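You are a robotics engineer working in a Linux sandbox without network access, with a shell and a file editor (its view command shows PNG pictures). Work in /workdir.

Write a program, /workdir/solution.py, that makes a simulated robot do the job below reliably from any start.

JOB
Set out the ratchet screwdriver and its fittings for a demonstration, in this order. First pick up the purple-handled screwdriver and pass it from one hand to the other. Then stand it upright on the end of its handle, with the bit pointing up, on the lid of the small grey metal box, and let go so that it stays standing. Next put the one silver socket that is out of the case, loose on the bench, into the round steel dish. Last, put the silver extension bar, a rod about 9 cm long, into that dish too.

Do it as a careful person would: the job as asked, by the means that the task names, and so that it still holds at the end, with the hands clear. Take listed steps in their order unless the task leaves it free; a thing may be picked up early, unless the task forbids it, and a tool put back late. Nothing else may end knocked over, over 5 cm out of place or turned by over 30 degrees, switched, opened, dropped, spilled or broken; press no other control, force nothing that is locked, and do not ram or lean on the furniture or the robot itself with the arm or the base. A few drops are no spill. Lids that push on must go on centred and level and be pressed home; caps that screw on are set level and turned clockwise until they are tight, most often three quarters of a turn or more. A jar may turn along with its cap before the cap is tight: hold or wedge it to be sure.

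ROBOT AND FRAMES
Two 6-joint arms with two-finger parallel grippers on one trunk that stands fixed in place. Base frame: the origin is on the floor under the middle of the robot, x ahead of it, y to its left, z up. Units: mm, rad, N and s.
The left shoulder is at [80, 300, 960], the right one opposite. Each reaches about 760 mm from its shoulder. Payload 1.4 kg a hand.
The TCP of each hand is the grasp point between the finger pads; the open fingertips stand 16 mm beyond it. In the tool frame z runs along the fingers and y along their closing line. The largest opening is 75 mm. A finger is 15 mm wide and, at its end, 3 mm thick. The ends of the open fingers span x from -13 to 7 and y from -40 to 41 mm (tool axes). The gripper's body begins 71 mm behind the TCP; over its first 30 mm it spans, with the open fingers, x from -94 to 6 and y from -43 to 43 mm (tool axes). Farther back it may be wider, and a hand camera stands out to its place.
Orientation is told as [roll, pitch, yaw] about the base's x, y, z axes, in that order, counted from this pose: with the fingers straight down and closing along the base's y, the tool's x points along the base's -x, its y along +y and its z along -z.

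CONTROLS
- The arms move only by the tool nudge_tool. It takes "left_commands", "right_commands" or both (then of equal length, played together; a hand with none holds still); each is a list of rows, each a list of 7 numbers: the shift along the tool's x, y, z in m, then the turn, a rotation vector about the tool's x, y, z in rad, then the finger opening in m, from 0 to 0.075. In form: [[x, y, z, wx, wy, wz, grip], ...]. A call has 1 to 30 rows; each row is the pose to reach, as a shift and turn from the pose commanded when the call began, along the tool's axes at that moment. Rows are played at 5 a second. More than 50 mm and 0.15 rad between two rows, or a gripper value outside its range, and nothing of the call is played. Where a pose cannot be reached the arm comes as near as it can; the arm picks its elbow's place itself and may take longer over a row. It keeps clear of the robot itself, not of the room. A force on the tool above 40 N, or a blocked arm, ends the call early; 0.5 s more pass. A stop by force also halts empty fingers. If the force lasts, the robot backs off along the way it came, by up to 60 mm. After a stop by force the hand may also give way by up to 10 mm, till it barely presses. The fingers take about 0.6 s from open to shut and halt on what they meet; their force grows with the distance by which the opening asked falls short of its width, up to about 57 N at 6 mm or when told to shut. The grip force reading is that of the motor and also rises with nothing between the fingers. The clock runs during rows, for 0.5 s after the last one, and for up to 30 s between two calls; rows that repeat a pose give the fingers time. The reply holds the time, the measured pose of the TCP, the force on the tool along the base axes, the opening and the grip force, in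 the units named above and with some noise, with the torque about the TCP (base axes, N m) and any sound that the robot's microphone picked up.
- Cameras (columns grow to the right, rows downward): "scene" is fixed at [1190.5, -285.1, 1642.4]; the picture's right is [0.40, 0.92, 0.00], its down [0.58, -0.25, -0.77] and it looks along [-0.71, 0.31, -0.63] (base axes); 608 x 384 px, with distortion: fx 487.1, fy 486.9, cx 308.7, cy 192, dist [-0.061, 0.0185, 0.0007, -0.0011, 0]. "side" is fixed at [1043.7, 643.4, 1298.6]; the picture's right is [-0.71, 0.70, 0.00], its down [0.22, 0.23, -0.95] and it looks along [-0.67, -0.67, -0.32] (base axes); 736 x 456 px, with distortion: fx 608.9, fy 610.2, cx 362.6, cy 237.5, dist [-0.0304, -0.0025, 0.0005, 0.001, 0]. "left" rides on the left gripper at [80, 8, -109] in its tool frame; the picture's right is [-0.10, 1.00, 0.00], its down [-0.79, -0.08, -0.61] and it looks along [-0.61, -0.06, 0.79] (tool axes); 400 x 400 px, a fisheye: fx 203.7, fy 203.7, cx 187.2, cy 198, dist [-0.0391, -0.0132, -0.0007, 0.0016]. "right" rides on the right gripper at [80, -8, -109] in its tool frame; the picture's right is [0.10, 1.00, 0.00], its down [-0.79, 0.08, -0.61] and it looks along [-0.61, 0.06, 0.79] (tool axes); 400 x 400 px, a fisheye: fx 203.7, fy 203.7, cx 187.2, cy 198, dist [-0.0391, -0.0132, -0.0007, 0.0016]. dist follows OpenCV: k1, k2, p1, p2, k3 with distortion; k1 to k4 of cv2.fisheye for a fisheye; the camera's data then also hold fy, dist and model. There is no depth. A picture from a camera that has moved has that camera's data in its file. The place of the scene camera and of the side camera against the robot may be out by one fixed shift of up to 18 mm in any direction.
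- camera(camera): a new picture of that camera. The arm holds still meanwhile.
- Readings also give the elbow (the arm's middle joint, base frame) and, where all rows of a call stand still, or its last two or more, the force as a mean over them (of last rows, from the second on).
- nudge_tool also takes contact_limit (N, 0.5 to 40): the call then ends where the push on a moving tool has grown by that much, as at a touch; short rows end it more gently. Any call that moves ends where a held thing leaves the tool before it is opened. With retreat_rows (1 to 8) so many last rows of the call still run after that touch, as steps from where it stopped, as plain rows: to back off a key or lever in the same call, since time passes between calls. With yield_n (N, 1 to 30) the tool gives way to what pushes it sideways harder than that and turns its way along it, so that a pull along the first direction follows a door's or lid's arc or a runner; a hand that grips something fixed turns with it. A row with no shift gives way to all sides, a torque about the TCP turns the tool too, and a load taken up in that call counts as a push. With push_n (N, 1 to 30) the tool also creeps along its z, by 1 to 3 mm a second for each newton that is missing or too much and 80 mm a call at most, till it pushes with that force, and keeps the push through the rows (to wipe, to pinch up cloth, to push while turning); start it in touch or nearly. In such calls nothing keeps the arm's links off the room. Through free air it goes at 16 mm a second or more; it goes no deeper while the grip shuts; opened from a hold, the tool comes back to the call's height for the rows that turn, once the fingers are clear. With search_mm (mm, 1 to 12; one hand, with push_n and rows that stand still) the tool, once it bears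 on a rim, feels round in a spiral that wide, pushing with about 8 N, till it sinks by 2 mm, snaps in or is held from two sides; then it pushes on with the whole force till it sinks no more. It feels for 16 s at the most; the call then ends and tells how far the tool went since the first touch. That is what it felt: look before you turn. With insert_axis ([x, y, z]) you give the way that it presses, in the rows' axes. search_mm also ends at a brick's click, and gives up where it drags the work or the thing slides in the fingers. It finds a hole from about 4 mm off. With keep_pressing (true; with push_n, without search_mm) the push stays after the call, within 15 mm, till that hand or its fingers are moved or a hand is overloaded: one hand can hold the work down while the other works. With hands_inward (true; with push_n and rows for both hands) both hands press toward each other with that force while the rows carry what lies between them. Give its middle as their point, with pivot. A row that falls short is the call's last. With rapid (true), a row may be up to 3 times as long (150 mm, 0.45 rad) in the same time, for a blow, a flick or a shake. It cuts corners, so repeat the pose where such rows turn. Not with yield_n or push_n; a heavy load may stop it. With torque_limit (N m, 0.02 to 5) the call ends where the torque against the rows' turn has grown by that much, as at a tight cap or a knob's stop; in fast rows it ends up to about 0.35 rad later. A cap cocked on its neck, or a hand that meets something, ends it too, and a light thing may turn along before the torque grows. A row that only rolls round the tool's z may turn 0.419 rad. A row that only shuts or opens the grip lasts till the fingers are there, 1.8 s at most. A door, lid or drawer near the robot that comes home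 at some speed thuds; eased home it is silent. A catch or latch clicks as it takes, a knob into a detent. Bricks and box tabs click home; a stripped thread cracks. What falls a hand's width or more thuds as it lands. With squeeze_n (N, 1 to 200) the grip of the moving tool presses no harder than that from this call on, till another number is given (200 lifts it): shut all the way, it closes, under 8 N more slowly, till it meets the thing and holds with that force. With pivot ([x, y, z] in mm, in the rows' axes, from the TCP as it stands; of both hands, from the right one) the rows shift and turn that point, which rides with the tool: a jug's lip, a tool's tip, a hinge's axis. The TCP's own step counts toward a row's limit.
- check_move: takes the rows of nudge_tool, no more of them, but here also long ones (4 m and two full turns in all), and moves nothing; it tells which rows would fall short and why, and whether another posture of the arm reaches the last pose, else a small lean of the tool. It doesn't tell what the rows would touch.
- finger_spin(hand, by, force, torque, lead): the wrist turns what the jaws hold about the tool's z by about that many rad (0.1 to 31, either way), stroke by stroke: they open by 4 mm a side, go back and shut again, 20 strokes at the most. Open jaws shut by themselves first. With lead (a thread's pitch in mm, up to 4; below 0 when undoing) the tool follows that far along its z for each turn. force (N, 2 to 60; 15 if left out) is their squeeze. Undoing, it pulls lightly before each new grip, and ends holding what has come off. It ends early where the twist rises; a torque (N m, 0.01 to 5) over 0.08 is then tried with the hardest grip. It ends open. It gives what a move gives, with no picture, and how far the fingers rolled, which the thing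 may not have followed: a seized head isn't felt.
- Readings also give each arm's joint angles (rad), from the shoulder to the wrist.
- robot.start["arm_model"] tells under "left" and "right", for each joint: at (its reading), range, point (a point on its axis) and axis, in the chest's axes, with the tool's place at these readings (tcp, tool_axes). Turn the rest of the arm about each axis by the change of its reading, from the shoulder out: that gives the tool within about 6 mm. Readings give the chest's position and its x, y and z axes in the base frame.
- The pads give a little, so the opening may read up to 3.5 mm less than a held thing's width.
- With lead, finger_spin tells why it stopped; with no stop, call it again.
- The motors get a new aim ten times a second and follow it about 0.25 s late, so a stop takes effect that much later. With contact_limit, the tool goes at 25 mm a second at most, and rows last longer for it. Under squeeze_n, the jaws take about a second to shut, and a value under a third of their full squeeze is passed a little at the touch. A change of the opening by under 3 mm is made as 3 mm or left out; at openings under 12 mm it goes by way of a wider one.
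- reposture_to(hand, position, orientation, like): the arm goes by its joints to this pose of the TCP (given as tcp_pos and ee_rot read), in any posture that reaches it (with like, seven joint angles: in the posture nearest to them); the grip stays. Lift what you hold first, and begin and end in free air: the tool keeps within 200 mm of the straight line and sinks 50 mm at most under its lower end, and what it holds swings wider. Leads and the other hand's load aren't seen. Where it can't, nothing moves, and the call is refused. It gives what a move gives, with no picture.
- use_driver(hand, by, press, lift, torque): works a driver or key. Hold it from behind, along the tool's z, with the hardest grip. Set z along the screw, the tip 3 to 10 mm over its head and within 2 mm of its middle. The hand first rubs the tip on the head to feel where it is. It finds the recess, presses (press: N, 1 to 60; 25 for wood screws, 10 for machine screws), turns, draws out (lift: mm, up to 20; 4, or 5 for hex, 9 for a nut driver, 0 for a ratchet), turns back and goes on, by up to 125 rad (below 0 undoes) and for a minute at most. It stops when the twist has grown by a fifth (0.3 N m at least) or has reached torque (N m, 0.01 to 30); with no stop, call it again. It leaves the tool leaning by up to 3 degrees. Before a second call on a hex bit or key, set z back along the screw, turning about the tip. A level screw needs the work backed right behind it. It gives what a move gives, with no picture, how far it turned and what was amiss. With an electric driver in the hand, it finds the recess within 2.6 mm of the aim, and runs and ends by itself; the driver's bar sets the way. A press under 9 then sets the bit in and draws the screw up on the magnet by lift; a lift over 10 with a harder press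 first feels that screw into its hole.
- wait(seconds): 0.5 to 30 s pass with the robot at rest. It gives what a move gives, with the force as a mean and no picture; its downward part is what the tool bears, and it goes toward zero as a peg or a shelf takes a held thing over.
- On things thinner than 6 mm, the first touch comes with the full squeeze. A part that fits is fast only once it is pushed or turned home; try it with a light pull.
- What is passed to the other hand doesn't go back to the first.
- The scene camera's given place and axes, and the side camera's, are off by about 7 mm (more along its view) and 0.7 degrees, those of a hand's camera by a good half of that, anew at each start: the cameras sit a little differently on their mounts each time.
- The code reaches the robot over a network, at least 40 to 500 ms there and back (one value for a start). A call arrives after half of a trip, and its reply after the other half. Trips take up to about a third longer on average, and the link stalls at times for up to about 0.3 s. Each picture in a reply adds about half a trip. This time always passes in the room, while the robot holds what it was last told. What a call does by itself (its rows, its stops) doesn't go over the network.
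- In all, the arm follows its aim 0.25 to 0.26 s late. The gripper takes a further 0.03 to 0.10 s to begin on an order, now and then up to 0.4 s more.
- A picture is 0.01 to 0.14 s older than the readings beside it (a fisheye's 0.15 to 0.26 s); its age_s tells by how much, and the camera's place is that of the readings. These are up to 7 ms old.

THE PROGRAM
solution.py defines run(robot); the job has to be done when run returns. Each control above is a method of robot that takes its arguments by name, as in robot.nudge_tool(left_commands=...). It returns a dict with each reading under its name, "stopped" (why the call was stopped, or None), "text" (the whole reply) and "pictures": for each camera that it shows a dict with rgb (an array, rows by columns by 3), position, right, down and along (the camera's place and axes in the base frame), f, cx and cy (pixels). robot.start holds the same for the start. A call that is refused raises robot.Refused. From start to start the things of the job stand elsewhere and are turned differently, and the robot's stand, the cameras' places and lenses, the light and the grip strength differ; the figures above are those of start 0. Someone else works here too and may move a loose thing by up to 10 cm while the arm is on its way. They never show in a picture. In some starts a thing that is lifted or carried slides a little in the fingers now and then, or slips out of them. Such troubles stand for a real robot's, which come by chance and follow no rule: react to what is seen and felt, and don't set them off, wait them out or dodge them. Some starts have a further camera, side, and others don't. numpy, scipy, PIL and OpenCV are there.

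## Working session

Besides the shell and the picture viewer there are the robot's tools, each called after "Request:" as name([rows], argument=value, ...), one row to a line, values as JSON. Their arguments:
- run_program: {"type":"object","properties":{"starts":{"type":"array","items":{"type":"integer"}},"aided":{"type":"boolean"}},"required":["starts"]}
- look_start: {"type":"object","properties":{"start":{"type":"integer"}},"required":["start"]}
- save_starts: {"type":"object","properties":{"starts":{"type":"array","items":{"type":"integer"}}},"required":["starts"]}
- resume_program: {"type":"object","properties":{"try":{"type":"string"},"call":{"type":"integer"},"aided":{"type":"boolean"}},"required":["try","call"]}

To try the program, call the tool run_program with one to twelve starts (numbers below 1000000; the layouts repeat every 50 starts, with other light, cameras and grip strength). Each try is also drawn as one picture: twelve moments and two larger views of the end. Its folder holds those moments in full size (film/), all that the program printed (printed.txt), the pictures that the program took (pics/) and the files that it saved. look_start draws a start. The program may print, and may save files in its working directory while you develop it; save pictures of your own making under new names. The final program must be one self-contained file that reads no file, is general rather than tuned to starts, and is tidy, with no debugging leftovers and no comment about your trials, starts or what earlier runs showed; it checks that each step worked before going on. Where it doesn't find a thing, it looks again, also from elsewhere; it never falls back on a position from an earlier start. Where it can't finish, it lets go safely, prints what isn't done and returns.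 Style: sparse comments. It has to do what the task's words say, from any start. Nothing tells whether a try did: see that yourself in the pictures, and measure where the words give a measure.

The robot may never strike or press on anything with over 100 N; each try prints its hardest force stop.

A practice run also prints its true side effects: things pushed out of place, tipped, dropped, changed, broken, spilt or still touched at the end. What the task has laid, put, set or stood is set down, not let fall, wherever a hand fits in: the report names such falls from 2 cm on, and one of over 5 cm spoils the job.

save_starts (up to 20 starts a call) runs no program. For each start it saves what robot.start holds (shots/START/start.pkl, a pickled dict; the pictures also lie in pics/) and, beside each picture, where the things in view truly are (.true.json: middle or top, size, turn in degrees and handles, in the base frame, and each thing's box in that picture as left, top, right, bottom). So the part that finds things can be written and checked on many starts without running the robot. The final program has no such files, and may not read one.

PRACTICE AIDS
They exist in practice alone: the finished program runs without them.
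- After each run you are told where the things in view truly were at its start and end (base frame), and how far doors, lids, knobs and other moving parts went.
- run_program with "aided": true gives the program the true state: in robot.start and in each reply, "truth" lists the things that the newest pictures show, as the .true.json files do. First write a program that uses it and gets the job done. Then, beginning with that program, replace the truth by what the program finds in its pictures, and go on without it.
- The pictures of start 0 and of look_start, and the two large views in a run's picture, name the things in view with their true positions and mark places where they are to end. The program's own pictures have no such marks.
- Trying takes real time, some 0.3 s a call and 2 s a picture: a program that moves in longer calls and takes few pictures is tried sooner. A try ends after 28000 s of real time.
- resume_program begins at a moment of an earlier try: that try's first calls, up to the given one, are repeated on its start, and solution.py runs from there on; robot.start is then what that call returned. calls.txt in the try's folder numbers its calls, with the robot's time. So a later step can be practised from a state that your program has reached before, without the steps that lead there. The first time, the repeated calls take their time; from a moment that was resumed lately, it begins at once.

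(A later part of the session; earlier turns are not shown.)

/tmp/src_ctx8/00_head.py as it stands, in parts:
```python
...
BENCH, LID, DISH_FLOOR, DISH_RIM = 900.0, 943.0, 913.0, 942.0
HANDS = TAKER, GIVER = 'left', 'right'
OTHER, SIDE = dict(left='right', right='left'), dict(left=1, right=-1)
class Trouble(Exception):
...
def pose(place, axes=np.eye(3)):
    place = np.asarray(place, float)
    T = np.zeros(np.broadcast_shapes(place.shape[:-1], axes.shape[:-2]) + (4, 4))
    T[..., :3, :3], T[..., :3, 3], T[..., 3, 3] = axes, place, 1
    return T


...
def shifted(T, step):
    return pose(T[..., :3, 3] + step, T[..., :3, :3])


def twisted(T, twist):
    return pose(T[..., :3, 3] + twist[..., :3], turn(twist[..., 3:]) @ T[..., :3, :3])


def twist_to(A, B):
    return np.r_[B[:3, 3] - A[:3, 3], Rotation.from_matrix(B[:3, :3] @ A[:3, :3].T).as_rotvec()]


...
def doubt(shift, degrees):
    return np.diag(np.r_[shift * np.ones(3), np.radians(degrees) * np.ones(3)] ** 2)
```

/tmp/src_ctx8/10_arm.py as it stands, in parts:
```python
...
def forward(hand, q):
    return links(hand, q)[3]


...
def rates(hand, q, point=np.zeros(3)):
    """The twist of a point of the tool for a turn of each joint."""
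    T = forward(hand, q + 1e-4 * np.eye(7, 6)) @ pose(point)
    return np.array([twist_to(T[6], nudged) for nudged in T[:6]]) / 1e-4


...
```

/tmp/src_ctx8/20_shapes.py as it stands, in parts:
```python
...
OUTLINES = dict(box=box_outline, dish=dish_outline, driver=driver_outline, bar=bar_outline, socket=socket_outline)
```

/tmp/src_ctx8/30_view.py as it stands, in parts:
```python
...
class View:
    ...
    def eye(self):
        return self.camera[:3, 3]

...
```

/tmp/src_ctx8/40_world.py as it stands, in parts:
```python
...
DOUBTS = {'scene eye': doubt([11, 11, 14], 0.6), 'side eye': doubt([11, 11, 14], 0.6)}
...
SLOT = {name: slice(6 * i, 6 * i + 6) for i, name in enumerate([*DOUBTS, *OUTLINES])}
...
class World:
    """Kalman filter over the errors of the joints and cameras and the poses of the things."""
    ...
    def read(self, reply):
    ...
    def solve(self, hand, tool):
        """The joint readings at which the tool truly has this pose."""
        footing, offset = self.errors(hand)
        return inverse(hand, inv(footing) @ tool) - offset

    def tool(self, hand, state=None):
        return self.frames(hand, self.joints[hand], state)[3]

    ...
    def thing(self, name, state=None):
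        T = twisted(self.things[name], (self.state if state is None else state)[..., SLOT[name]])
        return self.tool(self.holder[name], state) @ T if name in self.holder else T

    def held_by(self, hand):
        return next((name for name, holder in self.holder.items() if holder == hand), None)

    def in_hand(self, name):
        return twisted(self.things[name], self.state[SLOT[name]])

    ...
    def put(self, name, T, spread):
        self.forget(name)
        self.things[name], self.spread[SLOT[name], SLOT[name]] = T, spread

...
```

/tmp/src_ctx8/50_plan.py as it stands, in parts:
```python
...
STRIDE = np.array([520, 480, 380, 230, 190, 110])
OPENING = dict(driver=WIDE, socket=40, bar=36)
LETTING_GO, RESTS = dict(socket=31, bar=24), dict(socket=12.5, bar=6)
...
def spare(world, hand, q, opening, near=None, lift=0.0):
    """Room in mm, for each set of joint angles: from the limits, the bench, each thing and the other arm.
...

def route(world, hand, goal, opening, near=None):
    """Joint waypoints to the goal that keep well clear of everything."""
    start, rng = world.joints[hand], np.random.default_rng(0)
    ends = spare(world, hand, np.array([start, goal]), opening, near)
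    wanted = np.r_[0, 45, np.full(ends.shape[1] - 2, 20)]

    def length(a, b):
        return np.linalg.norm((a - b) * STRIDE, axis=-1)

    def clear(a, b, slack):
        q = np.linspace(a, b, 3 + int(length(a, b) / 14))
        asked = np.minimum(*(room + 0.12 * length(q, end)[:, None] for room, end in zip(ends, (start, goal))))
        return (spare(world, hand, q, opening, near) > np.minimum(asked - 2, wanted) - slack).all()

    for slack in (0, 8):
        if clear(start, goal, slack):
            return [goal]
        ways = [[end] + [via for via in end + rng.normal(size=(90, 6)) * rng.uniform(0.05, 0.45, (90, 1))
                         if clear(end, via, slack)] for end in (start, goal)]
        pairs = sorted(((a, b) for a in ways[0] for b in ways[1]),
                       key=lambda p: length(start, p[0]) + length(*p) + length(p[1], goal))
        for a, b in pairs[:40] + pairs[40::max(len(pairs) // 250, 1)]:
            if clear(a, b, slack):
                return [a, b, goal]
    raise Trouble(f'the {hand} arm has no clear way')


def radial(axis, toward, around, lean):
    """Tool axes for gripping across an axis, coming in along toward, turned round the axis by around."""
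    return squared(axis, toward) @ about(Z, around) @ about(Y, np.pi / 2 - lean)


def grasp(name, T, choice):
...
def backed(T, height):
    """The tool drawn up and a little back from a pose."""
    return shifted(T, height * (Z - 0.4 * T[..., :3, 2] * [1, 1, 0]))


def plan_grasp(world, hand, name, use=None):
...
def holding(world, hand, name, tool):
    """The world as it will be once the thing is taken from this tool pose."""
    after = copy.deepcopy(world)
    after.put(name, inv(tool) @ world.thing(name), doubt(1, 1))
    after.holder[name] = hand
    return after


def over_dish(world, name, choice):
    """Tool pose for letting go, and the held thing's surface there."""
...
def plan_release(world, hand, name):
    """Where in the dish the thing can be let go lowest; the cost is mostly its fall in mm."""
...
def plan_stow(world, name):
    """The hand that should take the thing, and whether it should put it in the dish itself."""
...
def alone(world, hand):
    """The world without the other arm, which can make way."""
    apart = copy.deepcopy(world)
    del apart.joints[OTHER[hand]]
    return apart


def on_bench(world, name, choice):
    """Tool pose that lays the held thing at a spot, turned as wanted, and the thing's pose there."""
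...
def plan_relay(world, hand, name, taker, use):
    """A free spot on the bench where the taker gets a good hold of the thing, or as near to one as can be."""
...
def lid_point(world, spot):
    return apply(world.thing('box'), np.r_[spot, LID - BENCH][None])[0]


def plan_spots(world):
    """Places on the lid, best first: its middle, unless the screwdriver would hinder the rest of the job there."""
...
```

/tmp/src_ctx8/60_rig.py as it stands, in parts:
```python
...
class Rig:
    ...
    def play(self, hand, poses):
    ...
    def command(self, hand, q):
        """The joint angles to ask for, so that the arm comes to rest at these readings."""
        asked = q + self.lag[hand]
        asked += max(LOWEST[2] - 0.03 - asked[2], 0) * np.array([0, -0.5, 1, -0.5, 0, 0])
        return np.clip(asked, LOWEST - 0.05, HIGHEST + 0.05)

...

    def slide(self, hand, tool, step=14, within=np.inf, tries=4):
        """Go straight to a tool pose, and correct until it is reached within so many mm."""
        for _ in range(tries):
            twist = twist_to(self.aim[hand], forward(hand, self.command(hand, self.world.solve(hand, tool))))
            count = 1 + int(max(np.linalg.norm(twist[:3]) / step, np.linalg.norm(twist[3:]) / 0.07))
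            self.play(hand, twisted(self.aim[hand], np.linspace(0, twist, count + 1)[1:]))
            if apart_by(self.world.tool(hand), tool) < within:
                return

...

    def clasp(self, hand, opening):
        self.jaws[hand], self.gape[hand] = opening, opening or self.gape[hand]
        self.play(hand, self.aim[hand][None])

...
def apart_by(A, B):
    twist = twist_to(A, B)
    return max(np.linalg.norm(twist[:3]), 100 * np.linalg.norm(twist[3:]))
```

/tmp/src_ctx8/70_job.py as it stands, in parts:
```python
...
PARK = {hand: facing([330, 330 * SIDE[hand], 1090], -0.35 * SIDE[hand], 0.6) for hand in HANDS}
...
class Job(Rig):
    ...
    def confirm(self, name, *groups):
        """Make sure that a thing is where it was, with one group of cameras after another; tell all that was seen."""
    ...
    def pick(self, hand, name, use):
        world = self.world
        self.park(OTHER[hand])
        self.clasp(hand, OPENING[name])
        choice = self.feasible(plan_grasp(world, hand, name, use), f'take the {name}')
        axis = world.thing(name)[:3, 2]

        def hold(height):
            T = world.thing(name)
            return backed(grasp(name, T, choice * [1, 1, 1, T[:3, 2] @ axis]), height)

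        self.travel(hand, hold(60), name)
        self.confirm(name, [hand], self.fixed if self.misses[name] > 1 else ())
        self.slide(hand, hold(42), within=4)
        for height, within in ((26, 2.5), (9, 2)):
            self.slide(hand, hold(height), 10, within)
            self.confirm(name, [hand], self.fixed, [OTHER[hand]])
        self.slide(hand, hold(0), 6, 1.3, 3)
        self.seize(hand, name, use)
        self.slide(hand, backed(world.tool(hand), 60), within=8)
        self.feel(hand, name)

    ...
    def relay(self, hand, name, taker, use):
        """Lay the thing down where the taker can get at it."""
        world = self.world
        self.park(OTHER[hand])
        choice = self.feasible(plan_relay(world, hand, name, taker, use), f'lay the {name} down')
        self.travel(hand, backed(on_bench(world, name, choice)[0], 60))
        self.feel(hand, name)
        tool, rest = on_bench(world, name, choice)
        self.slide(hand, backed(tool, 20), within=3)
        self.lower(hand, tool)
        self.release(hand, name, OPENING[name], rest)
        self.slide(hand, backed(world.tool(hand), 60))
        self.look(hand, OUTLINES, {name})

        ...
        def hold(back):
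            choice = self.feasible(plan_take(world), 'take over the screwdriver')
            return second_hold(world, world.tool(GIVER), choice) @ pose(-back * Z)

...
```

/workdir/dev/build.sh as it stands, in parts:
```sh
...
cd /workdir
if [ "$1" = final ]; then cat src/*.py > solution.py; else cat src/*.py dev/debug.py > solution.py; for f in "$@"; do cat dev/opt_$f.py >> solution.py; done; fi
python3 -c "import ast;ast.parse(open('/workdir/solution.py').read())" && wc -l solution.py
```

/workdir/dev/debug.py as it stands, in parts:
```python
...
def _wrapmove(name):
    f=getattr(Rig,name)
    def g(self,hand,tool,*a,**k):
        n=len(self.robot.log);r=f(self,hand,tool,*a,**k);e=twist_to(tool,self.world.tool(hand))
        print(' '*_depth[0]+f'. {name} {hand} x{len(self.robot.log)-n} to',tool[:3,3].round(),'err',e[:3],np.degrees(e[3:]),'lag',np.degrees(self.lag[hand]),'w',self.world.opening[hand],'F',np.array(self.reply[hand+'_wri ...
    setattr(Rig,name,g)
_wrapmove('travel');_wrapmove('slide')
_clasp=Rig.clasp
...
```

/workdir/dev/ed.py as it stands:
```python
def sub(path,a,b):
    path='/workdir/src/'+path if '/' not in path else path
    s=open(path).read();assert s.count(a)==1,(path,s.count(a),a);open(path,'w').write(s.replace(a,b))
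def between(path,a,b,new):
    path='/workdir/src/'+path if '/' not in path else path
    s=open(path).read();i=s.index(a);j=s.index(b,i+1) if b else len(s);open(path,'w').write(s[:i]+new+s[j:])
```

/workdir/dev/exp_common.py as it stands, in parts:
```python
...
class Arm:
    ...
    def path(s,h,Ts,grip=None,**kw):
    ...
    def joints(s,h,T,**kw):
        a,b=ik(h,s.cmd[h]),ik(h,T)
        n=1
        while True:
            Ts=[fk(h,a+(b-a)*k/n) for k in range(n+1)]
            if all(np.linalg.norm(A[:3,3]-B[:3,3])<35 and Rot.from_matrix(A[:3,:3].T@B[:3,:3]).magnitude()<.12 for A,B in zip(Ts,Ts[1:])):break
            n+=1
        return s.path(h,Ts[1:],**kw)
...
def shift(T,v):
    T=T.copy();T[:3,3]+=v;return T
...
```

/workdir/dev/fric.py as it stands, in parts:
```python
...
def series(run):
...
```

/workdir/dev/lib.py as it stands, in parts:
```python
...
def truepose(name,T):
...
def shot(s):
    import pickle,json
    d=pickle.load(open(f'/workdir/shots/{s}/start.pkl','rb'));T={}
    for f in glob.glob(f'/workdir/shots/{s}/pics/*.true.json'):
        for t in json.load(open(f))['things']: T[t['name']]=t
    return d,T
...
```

```bash
cd /workdir; cat > /tmp/e.py <<'E'
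exec(open('dev/ed.py').read())
between('src/60_rig.py','    def slide(self','    def clasp(','''    def shift(self, hand, q, step):
        twist = twist_to(self.aim[hand], forward(hand, self.command(hand, q)))
        count = 1 + int(max(np.linalg.norm(twist[:3]) / step, np.linalg.norm(twist[3:]) / 0.07))
        self.play(hand, twisted(self.aim[hand], np.linspace(0, twist, count + 1)[1:]))

    def slide(self, hand, tool, step=14, within=np.inf, tries=4):
        """Go straight to a tool pose, and correct until it is reached within so many mm."""
        for _ in range(tries):
            self.shift(hand, self.world.solve(hand, tool), step)
            if apart_by(self.world.tool(hand), tool) < within:
                return

    def lower(self, hand, tool, within=1.6):
        """Go down to a tool pose. Friction makes corrections jerky, so they are damped and never go back up."""
        for damping in (0, 120, 120, 120, 120):
            q = self.world.joints[hand]
            motion = rates(hand, q) * np.repeat([1, 100], 3)
            gain = np.linalg.solve(motion @ motion.T + damping ** 2 * np.eye(6), motion @ motion.T)
            self.shift(hand, q + gain @ (self.world.solve(hand, shifted(tool, 0.5 * Z)) - q), 5)
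            if self.world.tool(hand)[2, 3] < tool[2, 3] + within:
                return

''')
sub('src/70_job.py','''        self.slide(hand, hold(42), within=4)
        for height, within in ((26, 2.5), (9, 2)):
            self.slide(hand, hold(height), 10, within)
            self.confirm(name, [hand], self.fixed, [OTHER[hand]])
        self.slide(hand, hold(0), 6, 1.3, 3)
''','''        self.slide(hand, hold(42))
        for height, within in ((25, 6), (10, 4)):
            self.lower(hand, hold(height), within)
            self.confirm(name, [hand], self.fixed, [OTHER[hand]])
        self.lower(hand, hold(0))
''')
sub('src/70_job.py','''        self.slide(hand, backed(tool, 20), within=3)
        self.lower(hand, tool)''','''        self.lower(hand, backed(tool, 20), 6)
        self.lower(hand, tool)''')
sub('dev/debug.py',"_wrapmove('travel');_wrapmove('slide')","_wrapmove('travel');_wrapmove('slide');_wrapmove('lower')")
E
cat dev/ed.py; python3 /tmp/e.py; dev/build.sh; sed -n 58,85p src/60_rig.py; for r in 128 158; do grep -B9 -A5 "has left" runs/023_start$r/trace.txt | cut -c1-170; echo; done; cat dev/slips.py
```

```text
def sub(path,a,b):
    path='/workdir/src/'+path if '/' not in path else path
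    s=open(path).read();assert s.count(a)==1,(path,s.count(a),a);open(path,'w').write(s.replace(a,b))
def between(path,a,b,new):
    path='/workdir/src/'+path if '/' not in path else path
    s=open(path).read();i=s.index(a);j=s.index(b,i+1) if b else len(s);open(path,'w').write(s[:i]+new+s[j:])
1738 solution.py
        share = np.linspace(0, 1, 3 + int(1.25 * effort[-1]))[1:]
        share -= 0.25 * np.sin(2 * np.pi * share) / (2 * np.pi)
        self.play(hand, fine[1:][np.searchsorted(effort, share * effort[-1]).clip(max=len(effort) - 1)])

    def shift(self, hand, q, step):
        twist = twist_to(self.aim[hand], forward(hand, self.command(hand, q)))
        count = 1 + int(max(np.linalg.norm(twist[:3]) / step, np.linalg.norm(twist[3:]) / 0.07))
        self.play(hand, twisted(self.aim[hand], np.linspace(0, twist, count + 1)[1:]))

    def slide(self, hand, tool, step=14, within=np.inf, tries=4):
        """Go straight to a tool pose, and correct until it is reached within so many mm."""
        for _ in range(tries):
            self.shift(hand, self.world.solve(hand, tool), step)
            if apart_by(self.world.tool(hand), tool) < within:
                return

    def lower(self, hand, tool, within=1.6):
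        """Go down to a tool pose. Friction makes corrections jerky, so they are damped and never go back up."""
        for damping in (0, 120, 120, 120, 120):
            q = self.world.joints[hand]
            motion = rates(hand, q) * np.repeat([1, 100], 3)
            gain = np.linalg.solve(motion @ motion.T + damping ** 2 * np.eye(6), motion @ motion.T)
            self.shift(hand, q + gain @ (self.world.solve(hand, shifted(tool, 0.5 * Z)) - q), 5)
            if self.world.tool(hand)[2, 3] < tool[2, 3] + within:
                return

    def clasp(self, hand, opening):
        self.jaws[hand], self.gape[hand] = opening, opening or self.gape[hand]
  . slide left x1 to [574.  31. 961.] err [ 0.5 -0.4  1.7] [-0.1 -0.4  0.1] lag [-0.1  0.9  0.  -0.4  0.4 -0.2] w 35.7 F [-3.  3. -1.]
  . slide left x2 to [579.  31. 945.] err [ 0.1 -1.4  0.4] [-0.4  0.  -0.1] lag [ 0.   0.7  0.7 -0.8 -0.2  0.3] w 35.7 F [-1. -1.  2.]
  o 119 left | box 0.00 [ 0.3  0.6 -0.1] | dish 0.77 [1.3 1.3 0.3] | driver 0.00 @[492. 276. 944.] tilt[0.5 0.1] | bar 0.71 [-1.   0.2 -0.7] | socket 0.00 [-8.   4.3 -1. 
  . slide left x3 to [584.  31. 928.] err [ 0.6 -0.2 -0.3] [0.1 0.  0.1] lag [ 0.1  0.4 -0.2  0.   0.1  0.3] w 35.7 F [-1.  0.  0.]
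  o 123 left | box 0.00 [ 0.3  0.6 -0.1] | dish 0.00 [1.3 1.3 0.3] | driver 0.00 @[492. 276. 944.] tilt[0.5 0.1] | bar 0.75 [-1.   0.2 -0.7] | socket 0.00 [-8.   4.3 -1. 
  . slide left x2 to [586.  31. 919.] err [-0.7  0.1 -1. ] [ 0.  -0.2 -0.2] lag [ 0.3  1.2 -0.7  0.4  0.3  0.2] w 35.7 F [ 2. -2.  4.]
  [125 t232] seize left bar dish
   . clasp left 0 -> 10.5
   TEXT stopped in row 6 (left hand): the held thing left the tool; the commanded pose is now the measured one ['stopped in row 6 (left hand): the held thing left the too
Trouble: the bar has left the left hand.
[127 t235] clear
 . clasp left 36 -> 35.9
 . slide left x1 to [ 538.   34. 1030.] err [ 1.2  0.1 -6.1] [ 0.3  0.6 -0.2] lag [-0.1 -0.9  0.2 -0.1 -0.2 -0.3] w 35.9 F [1. 0. 0.]
 . travel left x1 to [ 330.  330. 1090.] err [-2.1 -1.8  3.9] [ 0.3 -0.7 -0.3] lag [ 0.2 -0.3  0.4 -0.3 -0.3 -0.3] w 35.9 F [2. 1. 2.]
[132 t248] stow bar

  . slide left x2 to [531. -84. 961.] err [ 2.3  1.3 -1.9] [ 0.2 -0.4  0. ] lag [ 0.2 -0.6  0.9 -0.6 -0.1  0.3] w 35.9 F [ 3. -1.  2.]
  . slide left x2 to [534. -87. 945.] err [0.9 1.3 0.9] [ 0.1 -0.4 -0.1] lag [-0.1  1.1 -0.8  0.4  0.1 -0.5] w 35.9 F [-4.  2.  1.]
  o 199 left | box 0.00 [ 0.3 -0.1 -0.2] | dish 0.69 [0.3 0.5 0.3] | driver 0.00 [-0.3  1.   0.6] tilt[0.1 0.2] true[0. 0.] z943.5 | bar 0.73 [ 2.3 -0.6 -0.2] | socket 0.
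  . slide left x1 to [538. -90. 928.] err [-0.1  0.4  0.2] [-0.1  0.1  0.5] lag [-0.   1.2 -1.   0.4  0.4  0. ] w 35.9 F [-0.  1.  1.]
  o 201 left | box 0.00 [ 0.3 -0.1 -0.2] | dish 0.59 [0.3 0.5 0.3] | driver 0.00 [-0.2  1.   0.6] tilt[0.1 0.2] true[0. 0.] z943.5 | bar 0.69 [ 2.3 -0.6 -0.1] | socket 0.
  . slide left x1 to [540. -91. 919.] err [ 0.5  0.7 -0.8] [0.1 0.4 0.4] lag [-0.1  0.5  0.3 -0.7  0.5  0.4] w 35.9 F [-6.  6. -1.]
  [202 t341] seize left bar dish
   . clasp left 0 -> 10.1
   TEXT stopped in row 6 (left hand): the held thing left the tool; the commanded pose is now the measured one ['stopped in row 6 (left hand): the held thing left the too
Trouble: the bar has left the left hand.
[204 t344] clear
 . clasp left 36 -> 35.9
 . slide left x1 to [ 495.  -53. 1011.] err [ 2.2 -0.8 -9.8] [ 0.3  0.3 -0. ] lag [-0.1 -1.  -0.4  0.9 -0.1 -0.2] w 35.9 F [ 2. -1. -1.]
 . travel left x2 to [ 330.  330. 1090.] err [-6.  -1.7  5.8] [ 0.6 -0.3 -0.3] lag [ 0.2 -0.1  0.2 -0.4  0.4 -0.3] w 35.9 F [0. 0. 2.]
[210 t364] stow bar

# usage: slips.py RUN.. -> where the hand was when a thing left it
import glob,pickle,sys,numpy as np
np.set_printoptions(precision=0,suppress=True)
for pat in sys.argv[1:]:
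  for f in sorted(glob.glob(f'/workdir/runs/{pat}*/log.pkl')):
    log=pickle.load(open(f,'rb'))[0];grip={};prev=None
    for i,(n,kw,r) in enumerate(log):
        if isinstance(r,str) or n!='nudge_tool': continue
        h=[k for k in('left','right') if k+'_commands' in kw][0];rows=kw[h+'_commands']
        if rows[-1][6]==0 and h not in grip: grip[h]=(r['time'],np.array(r[h+'_tcp_pos']),r[h+'_grip_width'])
        if r['stopped'] and 'left the tool' in r['stopped']:
            t,p,w=grip[h];T=[x[2]['truth'] for x in log[i:] if x[0]=='camera' and 'truth' in x[2]]
            key='screwdriver' if w>25 else 'socket' if w>13 else 'bar';c=next((np.array(x['centre']) for TT in T for x in TT if x['name'].endswith(key)),None)
            print(f.split('/')[-2],i,h,key,r['stopped'][11:17],'of',len(rows),'dt %.1f'%(r['time']-t),'grip at',p,'call from',np.array(prev[h+'_tcp_pos'])-p,'to',np.array(r[h+'_tcp_pos'])-p,'lands',None if c is None else c-p)
        if rows[-1][6]>0: grip.pop(h,None)
        prev=r
```

```bash
cd /workdir; OMP_NUM_THREADS=1 python3 dev/slips.py 016 017 018 019 021 022 023 2>&1 | cut -c1-200
```

```text
016_start18 131 right bar row 6  of 21 dt 7.5 grip at [ 594. -222.  908.] call from [-17.   1.  57.] to [27. 51. 79.] lands [-45.  64.  -2.]
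016_start7 27 right screwdriver row 5  of 19 dt 8.6 grip at [ 449. -300.  933.] call from [-14.   1.  59.] to [21. 65. 98.] lands [ -1.  30. -17.]
018_start15 183 left bar row 4  of 5 dt 15.5 grip at [542. -22. 921.] call from [-17.   1.  62.] to [-30.   3.  67.] lands [-46.   2. -15.]
019_start54 217 right socket row 7  of 7 dt 1.8 grip at [636. -90. 914.] call from [0. 0. 0.] to [-16.  -0.  45.] lands [-15.  18.  -5.]
021_start100 25 right screwdriver row 9  of 17 dt 9.1 grip at [ 443. -349.  909.] call from [-13.   1.  60.] to [ 44. 122.  71.] lands [ 64. 157.   8.]
021_start103 22 right screwdriver row 4  of 4 dt 3.9 grip at [ 443. -400.  918.] call from [-19.   4.  41.] to [-9. -2. 68.] lands [-8.  2. -0.]
021_start103 45 right screwdriver row 15 of 22 dt 10.7 grip at [ 426. -398.  917.] call from [-14.  -0.  60.] to [116. 284. 119.] lands [ 83. 165.  -1.]
021_start104 30 right screwdriver row 6  of 19 dt 8.0 grip at [ 443. -301.  912.] call from [-14.   0.  59.] to [38. 90. 84.] lands [36. 92.  5.]
021_start106 22 right screwdriver row 7  of 7 dt 2.5 grip at [ 441. -404.  924.] call from [0. 0. 0.] to [-11.   2.  48.] lands [-9.  8. -8.]
023_start128 127 left bar row 6  of 7 dt 1.7 grip at [592.  33. 912.] call from [0. 0. 0.] to [-15.   5.  40.] lands [22.  5. -6.]
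023_start129 25 right screwdriver row 9  of 17 dt 11.3 grip at [ 443. -300.  923.] call from [-15.  -1.  59.] to [42. 85. 77.] lands [ 82. 148.  -6.]
023_start158 204 left bar row 6  of 7 dt 2.0 grip at [546. -92. 913.] call from [0. 0. 0.] to [-10.  10.  40.] lands [ 10. -13.  -7.]
023_start163 176 left bar row 19 of 29 dt 19.4 grip at [ 550. -103.  931.] call from [-47. 354. 593.] to [135. 214. 237.] lands [216. 124.   3.]
```

```bash
cd /workdir; cat > dev/heights.py <<'E'
import sys,glob,os;sys.path.insert(0,'dev')
from fric import *
for run in sorted(sum([glob.glob(f'runs/{r}_start*') for r in sys.argv[1:]],[])):
    run=os.path.basename(run);S=series(run);line=run
    log,_=pickle.load(open(f'runs/{run}/log.pkl','rb'))
    for h in HANDS:
        top=None;free=0
        for e in S[h]:
            n,kw,r=log[e['i']]
            if n!='nudge_tool' or h+'_commands' not in kw or e['path'] is None: continue
            z=forward(h,e['path'])[:,2,3].max()
            if kw[h+'_commands'][-1][6]==0: top=max(top or 0,z);w=e['w']
            else:
                free=max(free,z)
                if top: line+=f" {h[0]}{'D' if w>25 else 'S' if w>13 else 'B'}{top:.0f}"
                top=None
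        line+=f' ({h[0]} free {free:.0f})'
    print(line)
E
OMP_NUM_THREADS=1 python3 dev/heights.py 022 023
```

```text
022_start103 lD1077 lS1349 (l free 1160) rD1022 rB1056 (r free 1100)
022_start113 lD1086 lS1527 (l free 1290) rD1016 rB1019 (r free 1114)
022_start114 lD1077 lS1284 lB1299 (l free 1233) rD993 (r free 1103)
022_start115 lD1090 lS1076 lB1031 (l free 1283) rD1003 (r free 1118)
022_start116 lD1074 lS1086 lB1026 (l free 1414) rD1013 (r free 1120)
022_start117 lD1087 lS1358 (l free 1294) rD1015 rB1011 (r free 1108)
022_start118 lD1103 lS1355 lB1286 (l free 1234) rD1042 rB1011 (r free 1096)
022_start119 lD1090 lS1290 lB1142 (l free 1287) rD1009 (r free 1107)
022_start120 lD1087 lS1478 lB1301 (l free 1231) rD1053 rB996 (r free 1112)
022_start121 lD1064 lS1325 lB1368 (l free 1345) rD1019 (r free 1117)
022_start123 lD1073 lS1551 (l free 1261) rD1033 rB1003 (r free 1108)
022_start124 lD1061 lS1493 lB1487 (l free 1234) rD1017 (r free 1120)
023_start103 lD1098 lS1351 lB1316 (l free 1197) rD1042 rB993 (r free 1110)
023_start110 lD1068 lS1469 lB1220 (l free 1136) rD1009 (r free 1110)
023_start122 lD1075 lS1468 lB1232 (l free 1232) rD1013 (r free 1130)
023_start125 lD1123 (l free 1102) rD1057 rS1076 rB1033 (r free 1127)
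023_start126 lD1076 lS1296 lB1289 (l free 1337) rD1012 (r free 1107)
023_start127 lD1090 lS1476 (l free 1176) rD1007 rB1016 (r free 1101)
023_start128 lD1068 lS1079 lB903 lB993 (l free 1169) rD1014 (r free 1120)
023_start129 lD1079 lS1045 lB1020 (l free 1249) rD998 rD1111 (r free 1118)
023_start158 lD1074 lS1452 lB906 lB1344 (l free 1473) rD1017 rS1001 rB999 (r free 1113)
023_start162 lD1066 lS1297 lB1300 (l free 1227) rD1017 (r free 1128)
023_start163 lD1082 lS1533 lB1532 (l free 1352) rD1033 rB993 (r free 1110)
023_start164 lD1070 lS1085 lB1109 (l free 1243) rD1007 (r free 1104)
```

```bash
cd /workdir; cat dev/t_all.py; ls dev; ls shots | head -50 | tr '\n' ' '
```

```text
# whole-job planning on true layouts with random joint errors; usage: t_all.py SEED STARTS
exec(open('dev/lib.py').read())
rng=np.random.default_rng(int(sys.argv[1]))
for s in map(int,sys.argv[2:]):
    d,T=shot(s);w=World();w.read(d)
    for h in HANDS:
        w.state[SLOT[h]]=rng.multivariate_normal(np.zeros(6),DOUBTS[h]);w.joints[h]=w.solve(h,PARK[h])
    for n in OUTLINES: w.put(n,truepose(n,T),doubt(1,1))
    spots=plan_spots(w);c,v=plan_grasp(w,'right','driver','offer');line=f'{s:2d} drv {v:.0f}'
    u=holding(w,'right','driver',grasp('driver',w.thing('driver'),c));O,v=plan_offer(u);u.joints['right']=u.solve('right',O)
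    c,v2=plan_take(u);line+=f' off {v:.0f} take {v2:.0f}'
    u=holding(u,'left','driver',second_hold(u,O,c));u.joints['right']=w.joints['right'];(spot,yaw),v=plan_stand(u,spots);line+=f' stand {spot} {v:.0f}'
    w.put('driver',pose(lid_point(w,spot)),doubt(1,1));dish=w.thing('dish')[:3,3]
    for n in('socket','bar'):
        cost,h,direct=plan_stow(w,n)
        if not h: line+=f' | {n} IMPOSSIBLE {[round(plan_grasp(alone(w,k),k,n)[1]) for k in HANDS]}';continue
        a=alone(w,h);c,g=plan_grasp(a,h,n);line+=f' | {h[0]} {g:.0f}'
        if not direct:
            u=holding(a,h,n,grasp(n,w.thing(n),c));u.joints[h]=u.solve(h,grasp(n,w.thing(n),c));u.joints[OTHER[h]]=w.joints[OTHER[h]]
            c,g=plan_relay(u,h,n,OTHER[h],None);w.put(n,on_bench(u,n,c)[1],doubt(1,1));h=OTHER[h];line+=f' > {g:.0f} '+h[0]
        a=alone(w,h);c,_=plan_grasp(a,h,n);u=holding(a,h,n,grasp(n,w.thing(n),c));c,v=plan_release(u,h,n)
        tool,pts=over_dish(u,n,c);P=tool@u.in_hand(n);fall=P[2,3]-DISH_FLOOR-RESTS[n]
        line+=f' rel {v:.0f} fall {fall:.0f}'
        w.put(n,pose([*P[:2,3],DISH_FLOOR+12.5]),doubt(1,1))
    print(line,flush=True)
appr.py
build.sh
camerr.py
camu.py
cmp.py
debug.py
dishes.py
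e1.py
e2.py
e3.py
e4.py
ed.py
errs.py
errs2.py
est.py
est2.py
exp_common.py
fing.py
fing2.py
fric.py
fric2.py
grips.py
heights.py
kin0.py
lib.py
logs.py
mont.py
moves.py
opt_driveronly.py
opt_drop.py
opt_dropleft.py
opt_noside.py
pts.py
reach.py
replay.py
score.py
shape.py
show.py
slips.py
state.py
sysid.py
sysid2.py
sysid3.py
sysid4.py
sysid_data.py
t_all.py
t_cand.py
t_cover.py
t_dish.py
t_false.py
t_far.py
t_gal.py
t_plan.py
t_reg.py
t_rel.py
t_seq.py
t_static.py
tr.py
track.py
x_appr.py
x_sum.py
zoom.py
zs.py
0 1 10 1060 11 12 13 14 15 16 17 18 19 2 20 2061 21 22 23 24 25 26 27 28 29 3 3062 4 40063 5 50 50064 51 52 53 54 55 56 57 58 59 6 600065 7 700066 8 812367 9 923468 999969 
```

```bash
cd /workdir; cat > dev/t_route.py <<'E'
# collect route problems from planning on true layouts -> /tmp/routes.pkl
exec(open('dev/lib.py').read())
import pickle
rng=np.random.default_rng(1);P=[]
for s in map(int,sys.argv[2:]):
    d,T=shot(s);w=World();w.read(d)
    for h in HANDS:
        w.state[SLOT[h]]=rng.multivariate_normal(np.zeros(6),DOUBTS[h]);w.joints[h]=w.solve(h,PARK[h])
    for n in OUTLINES: w.put(n,truepose(n,T),doubt(1,1))
    spots=plan_spots(w);w.put('driver',pose(lid_point(w,spots[0])),doubt(1,1))
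    for n in('socket','bar'):
        cost,h,direct=plan_stow(w,n)
        a=alone(w,h);c,g=plan_grasp(a,h,n)
        if not direct:
            u=holding(a,h,n,grasp(n,w.thing(n),c));u.joints[h]=u.solve(h,grasp(n,w.thing(n),c));u.joints[OTHER[h]]=w.joints[OTHER[h]]
            c,g=plan_relay(u,h,n,OTHER[h],None);w.put(n,on_bench(u,n,c)[1],doubt(1,1));h=OTHER[h]
        c,_=plan_grasp(w,h,n);G=grasp(n,w.thing(n),c)
        P.append((f'{s} {h} to {n}',copy.deepcopy(w),h,w.solve(h,backed(G,60)),OPENING[n],n))
        u=holding(w,h,n,G);u.joints[h]=u.solve(h,backed(G,60));c,v=plan_release(u,h,n)
        tool,pts=over_dish(u,n,c);Q=tool@u.in_hand(n)
        P.append((f'{s} {h} carry {n}',u,h,u.solve(h,backed(tool,50)),12,'dish'))
        w.put(n,pose([*Q[:2,3],DISH_FLOOR+12.5]),doubt(1,1))
        v=copy.deepcopy(w);v.joints[h]=v.solve(h,backed(tool,60))
        P.append((f'{s} {h} park',v,h,v.solve(h,PARK[h]),LETTING_GO[n],None))
pickle.dump([(a,vars(w),*r) for a,w,*r in P],open(sys.argv[1],'wb'))
E
cat dev/lib.py | head -20
export OMP_NUM_THREADS=1; (python3 dev/t_route.py /tmp/routes_a.pkl $(seq 0 14) & python3 dev/t_route.py /tmp/routes_b.pkl $(seq 15 29); wait); ls -la /tmp/routes_*
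```

```text
import glob,sys
sys.path.insert(0,'/workdir/dev')
for _f in sorted(glob.glob('/workdir/src/*.py')): exec(compile(open(_f).read(),_f,'exec'))
np.set_printoptions(precision=2,suppress=True,linewidth=170)
def draw(view,outline,T,im=None,k=2,col=(0,255,0)):
    if im is None: im=cv2.resize(view.lens['rgb'][:,:,::-1],None,fx=k,fy=k,interpolation=cv2.INTER_CUBIC)
    for u in view.trace(outline,T)[0]: cv2.circle(im,tuple(((u+.5)*k-.5).round().astype(int)),1 if k>3 else 0,col,-1)
    return im
def sheet(ims,cols,path):
    ims=list(ims)
    while len(ims)%cols: ims.append(np.zeros_like(ims[0]))
    cv2.imwrite(path,np.vstack([np.hstack(ims[i:i+cols]) for i in range(0,len(ims),cols)]))
def truepose(name,T):
    n={'box':'die-cast box','dish':'steel parts dish','socket':'thirteen millimetre socket','bar':'extension bar','driver':'ratchet screwdriver'}[name]
    if n not in T: return None
    t=T[n];c=np.array(t['centre'])
    if name=='box': return pose([*c[:2],900],about(Z,np.radians(t['yaw'])))
    if name=='dish': return pose([*c[:2],900])
    if name=='socket': return pose([*c[:2],np.mean(t['foot_top_z'])])
    if name=='bar': return lying(*c,np.radians(t['yaw']+90),np.radians(90-t['tilt']))
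-rw-r--r-- 1 agent agent 6023845 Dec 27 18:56 /tmp/routes_a.pkl
-rw-r--r-- 1 agent agent 6023911 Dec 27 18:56 /tmp/routes_b.pkl
```

```bash
cd /workdir; cat > /tmp/e.py <<'E'
exec(open('dev/ed.py').read())
between('src/50_plan.py','def route(','def radial(','''def route(world, hand, goal, opening, near=None):
    """Joint waypoints to the goal that keep well clear of everything."""
    start, rng = world.joints[hand], np.random.default_rng(0)
    ends = spare(world, hand, np.array([start, goal]), opening, near)
    wanted = np.r_[0, 45, np.full(ends.shape[1] - 2, 20)]

    def length(a, b):
        return np.linalg.norm((a - b) * STRIDE, axis=-1)

    def clear(a, b, slack, extra=0):
        q = np.linspace(a, b, 3 + int(length(a, b) / 14))
        asked = np.minimum(*(room + 0.12 * length(q, end)[:, None] for room, end in zip(ends, (start, goal))))
        return (spare(world, hand, q, opening, near) > np.minimum(asked - 2, wanted + extra) - slack).all()

    def effort(way):
        return length(way[..., 1:, :], way[..., :-1, :]).sum(-1) + forward(hand, way)[..., 1:3, 2, 3].sum(-1)

    def tightened(way, slack):
        """A shorter and lower way, as far as one is found with more room still."""
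        for i in np.tile([1, 2], 70):
            tries = np.tile(way, (12, 1, 1))
            tries[:, i] += rng.uniform(0, 0.3) * ((way[i - 1] + way[i + 1]) / 2 - way[i])
            tries[:, i] += rng.normal(0, rng.uniform(0.02, 0.2), (12, 6))
            better = next(iter(tries[effort(tries) < effort(way)]), None)
            if better is not None and all(clear(better[i], better[i + k], slack, 10) for k in (-1, 1)):
                way = better
        return way[1:]

    for slack in (0, 8):
        if clear(start, goal, slack):
            return [goal]
        ways = [[end] + [via for via in end + rng.normal(size=(90, 6)) * rng.uniform(0.05, 0.45, (90, 1))
                         if clear(end, via, slack)] for end in (start, goal)]
        tries = np.array([(start, a, b, goal) for a in ways[0] for b in ways[1]])
        tries = tries[np.argsort(effort(tries))]
        for way in (*tries[:40], *tries[40::max(len(tries) // 250, 1)]):
            if clear(way[1], way[2], slack):
                return tightened(way, slack)
    raise Trouble(f'the {hand} arm has no clear way')


''')
E
cp src/50_plan.py /tmp/plan_old.py; python3 /tmp/e.py
cat > dev/t_route2.py <<'E'
exec(open('dev/lib.py').read())
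import pickle,time
new=route;s=open('/tmp/plan_old.py').read();exec(s[s.index('def route('):s.index('def radial(')]);old=route
R=[]
for name,d,h,goal,op,near in pickle.load(open(sys.argv[1],'rb')):
    w=World();vars(w).update(d);row=[]
    for f in (old,new):
        t=time.process_time()
        try: way=f(w,h,goal,op,near)
        except Trouble: row+=[np.nan]*4;continue
        if len(way)==1: break
        S=[w.joints[h],*way];q=np.vstack([np.linspace(a,b,40) for a,b in zip(S,S[1:])])
        k=list(w.things).index('driver')+2-(w.held_by(h) is not None and list(w.things).index(w.held_by(h))<list(w.things).index('driver'))
        row+=[forward(h,q)[:,2,3].max(),np.linalg.norm(np.diff(q,axis=0)*STRIDE,axis=1).sum(),spare(w,h,q[20:100],op,near)[:,k].min(),time.process_time()-t]
    if len(row)==8:
        R.append(row)
        if 'carry' in name or np.isnan(row).any(): print('%-24s'%name,np.round(row[:4]),np.round(row[4:]),flush=True)
print(np.nanmean(R,0).round(1))
E
export OMP_NUM_THREADS=1; (python3 dev/t_route2.py /tmp/routes_a.pkl > /tmp/a.txt & python3 dev/t_route2.py /tmp/routes_b.pkl > /tmp/b.txt; wait); cat /tmp/a.txt /tmp/b.txt
```

```text
0 left carry socket      [1149.  925.   23.    2.] [1149.  925.   23.    3.]
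0 left carry bar         [1217.  544.   27.    1.] [1217.  544.   27.    3.]
1 left carry socket      [1322.  740.   27.    1.] [1191.  564.   33.    2.]
1 left carry bar         [1209.  822.   35.    1.] [1195.  678.   30.    3.]
2 left carry socket      [1485.  985.   17.    2.] [1360.  738.   33.    3.]
2 left carry bar         [1232.  665.   23.    1.] [1232.  705.   20.    1.]
3 left carry socket      [1323.  838.   36.    1.] [1278.  763.   31.    2.]
3 left carry bar         [1293.  696.   29.    1.] [1293.  646.   31.    2.]
4 left carry socket      [1294.  748.   32.    1.] [1294.  693.   30.    3.]
4 left carry bar         [1290.  673.   35.    1.] [1290.  707.   21.    2.]
5 left carry socket      [1332.  721.   25.    2.] [1201.  497.   15.    3.]
5 left carry bar         [1493.  968.   14.    4.] [1195.  490.   21.    4.]
6 left carry socket      [1318.  787.   26.    1.] [1276.  894.   20.    3.]
6 left carry bar         [1528.  959.   13.    4.] [1250.  591.   23.    3.]
7 left carry socket      [1236.  944.   20.    1.] [1236.  539.   23.    2.]
7 left carry bar         [1218.  550.   22.    1.] [1218.  550.   22.    2.]
8 left carry socket      [1318.  631.   30.    1.] [1318.  631.   30.    2.]
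8 left carry bar         [1503.  987.   31.    3.] [1240.  456.   18.    4.]
9 left carry socket      [1304.  694.   23.    1.] [1304.  670.   32.    2.]
9 left carry bar         [1289.  890.   25.    2.] [1289.  890.   25.    3.]
10 left carry socket     [1312. 1009.   22.    1.] [1312.  921.   31.    2.]
10 left carry bar        [1340.  734.   24.    1.] [1185.  676.   22.    2.]
11 left carry socket     [1325.  836.   44.    1.] [1283.  752.   33.    3.]
11 left carry bar        [1273.  622.   20.    1.] [1273.  622.   20.    2.]
12 left carry socket     [1307.  827.   21.    2.] [1307.  827.   21.    3.]
12 left carry bar        [1294.  617.   35.    1.] [1294.  633.   28.    2.]
13 left carry socket     [1519.  989.   12.    3.] [1213.  727.   12.    3.]
13 right carry bar       [1104.  386.   43.    1.] [1000.  356.   33.    1.]
14 left carry socket     [1221.  745.   43.    1.] [1221.  745.   43.    2.]
14 left carry bar        [1286.  739.   25.    1.] [1286.  739.   25.    2.]
[1234.8  843.1   26.2    1.3 1175.5  776.1   27.9    2.3]
15 left carry socket     [1076.  360.   41.    1.] [1008.  344.   19.    1.]
15 left carry bar        [1019.  217.   16.    1.] [1003.  198.   33.    1.]
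16 left carry socket     [983. 300.  19.   1.] [983. 300.  19.   1.]
16 left carry bar        [1005.  200.    9.    1.] [997. 210.  12.   1.]
17 left carry socket     [1231. 1039.   20.    2.] [1231. 1039.   20.    2.]
18 left carry socket     [1454. 1053.   41.    2.] [1209.  599.   32.    3.]
18 left carry bar        [1275.  845.   12.    4.] [1275.  845.   12.    4.]
19 left carry socket     [1204.  620.   20.    1.] [1204.  620.   20.    2.]
19 left carry bar        [1259.  778.   23.    1.] [1259.  725.   31.    2.]
20 left carry socket     [1463. 1226.   77.    2.] [1333. 1261.   31.    3.]
20 left carry bar        [1292.  806.   24.    2.] [1304.  731.   33.    3.]
21 left carry socket     [1465. 1075.   47.    2.] [1244.  821.   31.    3.]
21 left carry bar        [1247.  948.   16.    3.] [1278.  752.   26.    4.]
22 left carry socket     [1247.  932.   22.    1.] [1025. 1075.   31.    2.]
22 left carry bar        [1231.  714.   28.    1.] [1178.  719.   20.    2.]
23 left carry socket     [1333.  878.   20.    2.] [1333.  878.   20.    3.]
23 left carry bar        [1502.  983.   28.    4.] [1264.  688.   23.    4.]
24 left carry socket     [1140.  533.   11.    2.] [1140.  546.    7.    2.]
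24 left carry bar        [1245.  905.   29.    1.] [1221.  492.   24.    3.]
25 left carry socket     [1340. 1088.   22.    2.] [1340. 1088.   22.    3.]
25 right carry bar       [1098.  450.   41.    1.] [993. 468.  21.   2.]
26 left carry socket     [1287.  760.   24.    1.] [1287.  760.   24.    1.]
26 left carry bar        [1279.  666.   35.    1.] [1240.  596.   27.    2.]
27 left carry socket     [1295.  696.   21.    1.] [1357. 1036.   28.    3.]
28 left carry socket     [1065.  874.   35.    1.] [996. 883.  37.   1.]
28 left carry bar        [986. 238.  14.   1.] [987. 218.  29.   1.]
29 left carry socket     [1024.  150.   32.    1.] [998. 146.  20.   1.]
29 left carry bar        [999. 260.  30.   1.] [999. 260.  34.   1.]
[1197.3  838.4   27.7    1.3 1148.5  789.4   27.7    2.2]
```

```bash
cd /workdir; awk 'length>120{print FILENAME":"FNR": "length}' src/*.py; python3 -m pyflakes --version 2>&1 | head -1; python3 - <<'E'
import ast,re,glob
src=''.join(open(f).read() for f in sorted(glob.glob('/workdir/src/*.py')))
t=ast.parse(src)
names=set()
for n in ast.walk(t):
    if isinstance(n,(ast.FunctionDef,ast.ClassDef)): names.add(n.name)
for n in t.body:
    if isinstance(n,ast.Assign):
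        for x in ast.walk(n):
            if isinstance(x,ast.Name) and isinstance(x.ctx,ast.Store): names.add(x.id)
for n in sorted(names):
    if len(re.findall(r'\b'+n+r'\b',src))<2: print('unused',n)
for f in ast.walk(t):
    if isinstance(f,ast.FunctionDef):
        st={x.id for x in ast.walk(f) if isinstance(x,ast.Name) and isinstance(x.ctx,ast.Store)}|{a.arg for a in f.args.args}
        ld={x.id for x in ast.walk(f) if isinstance(x,ast.Name) and isinstance(x.ctx,ast.Load)}
        if st-ld-{'_','self'}: print(f.name,st-ld-{'_','self'})
E
```

```text
src/10_arm.py:61: 122
src/20_shapes.py:36: 122
src/30_view.py:104: 122
src/30_view.py:105: 121
src/30_view.py:216: 131
src/30_view.py:220: 124
src/40_world.py:12: 121
src/40_world.py:170: 129
src/50_plan.py:222: 127
src/50_plan.py:346: 128
src/70_job.py:296: 124
python3.13: No module named pyflakes
fingers_outline {'eye'}
```

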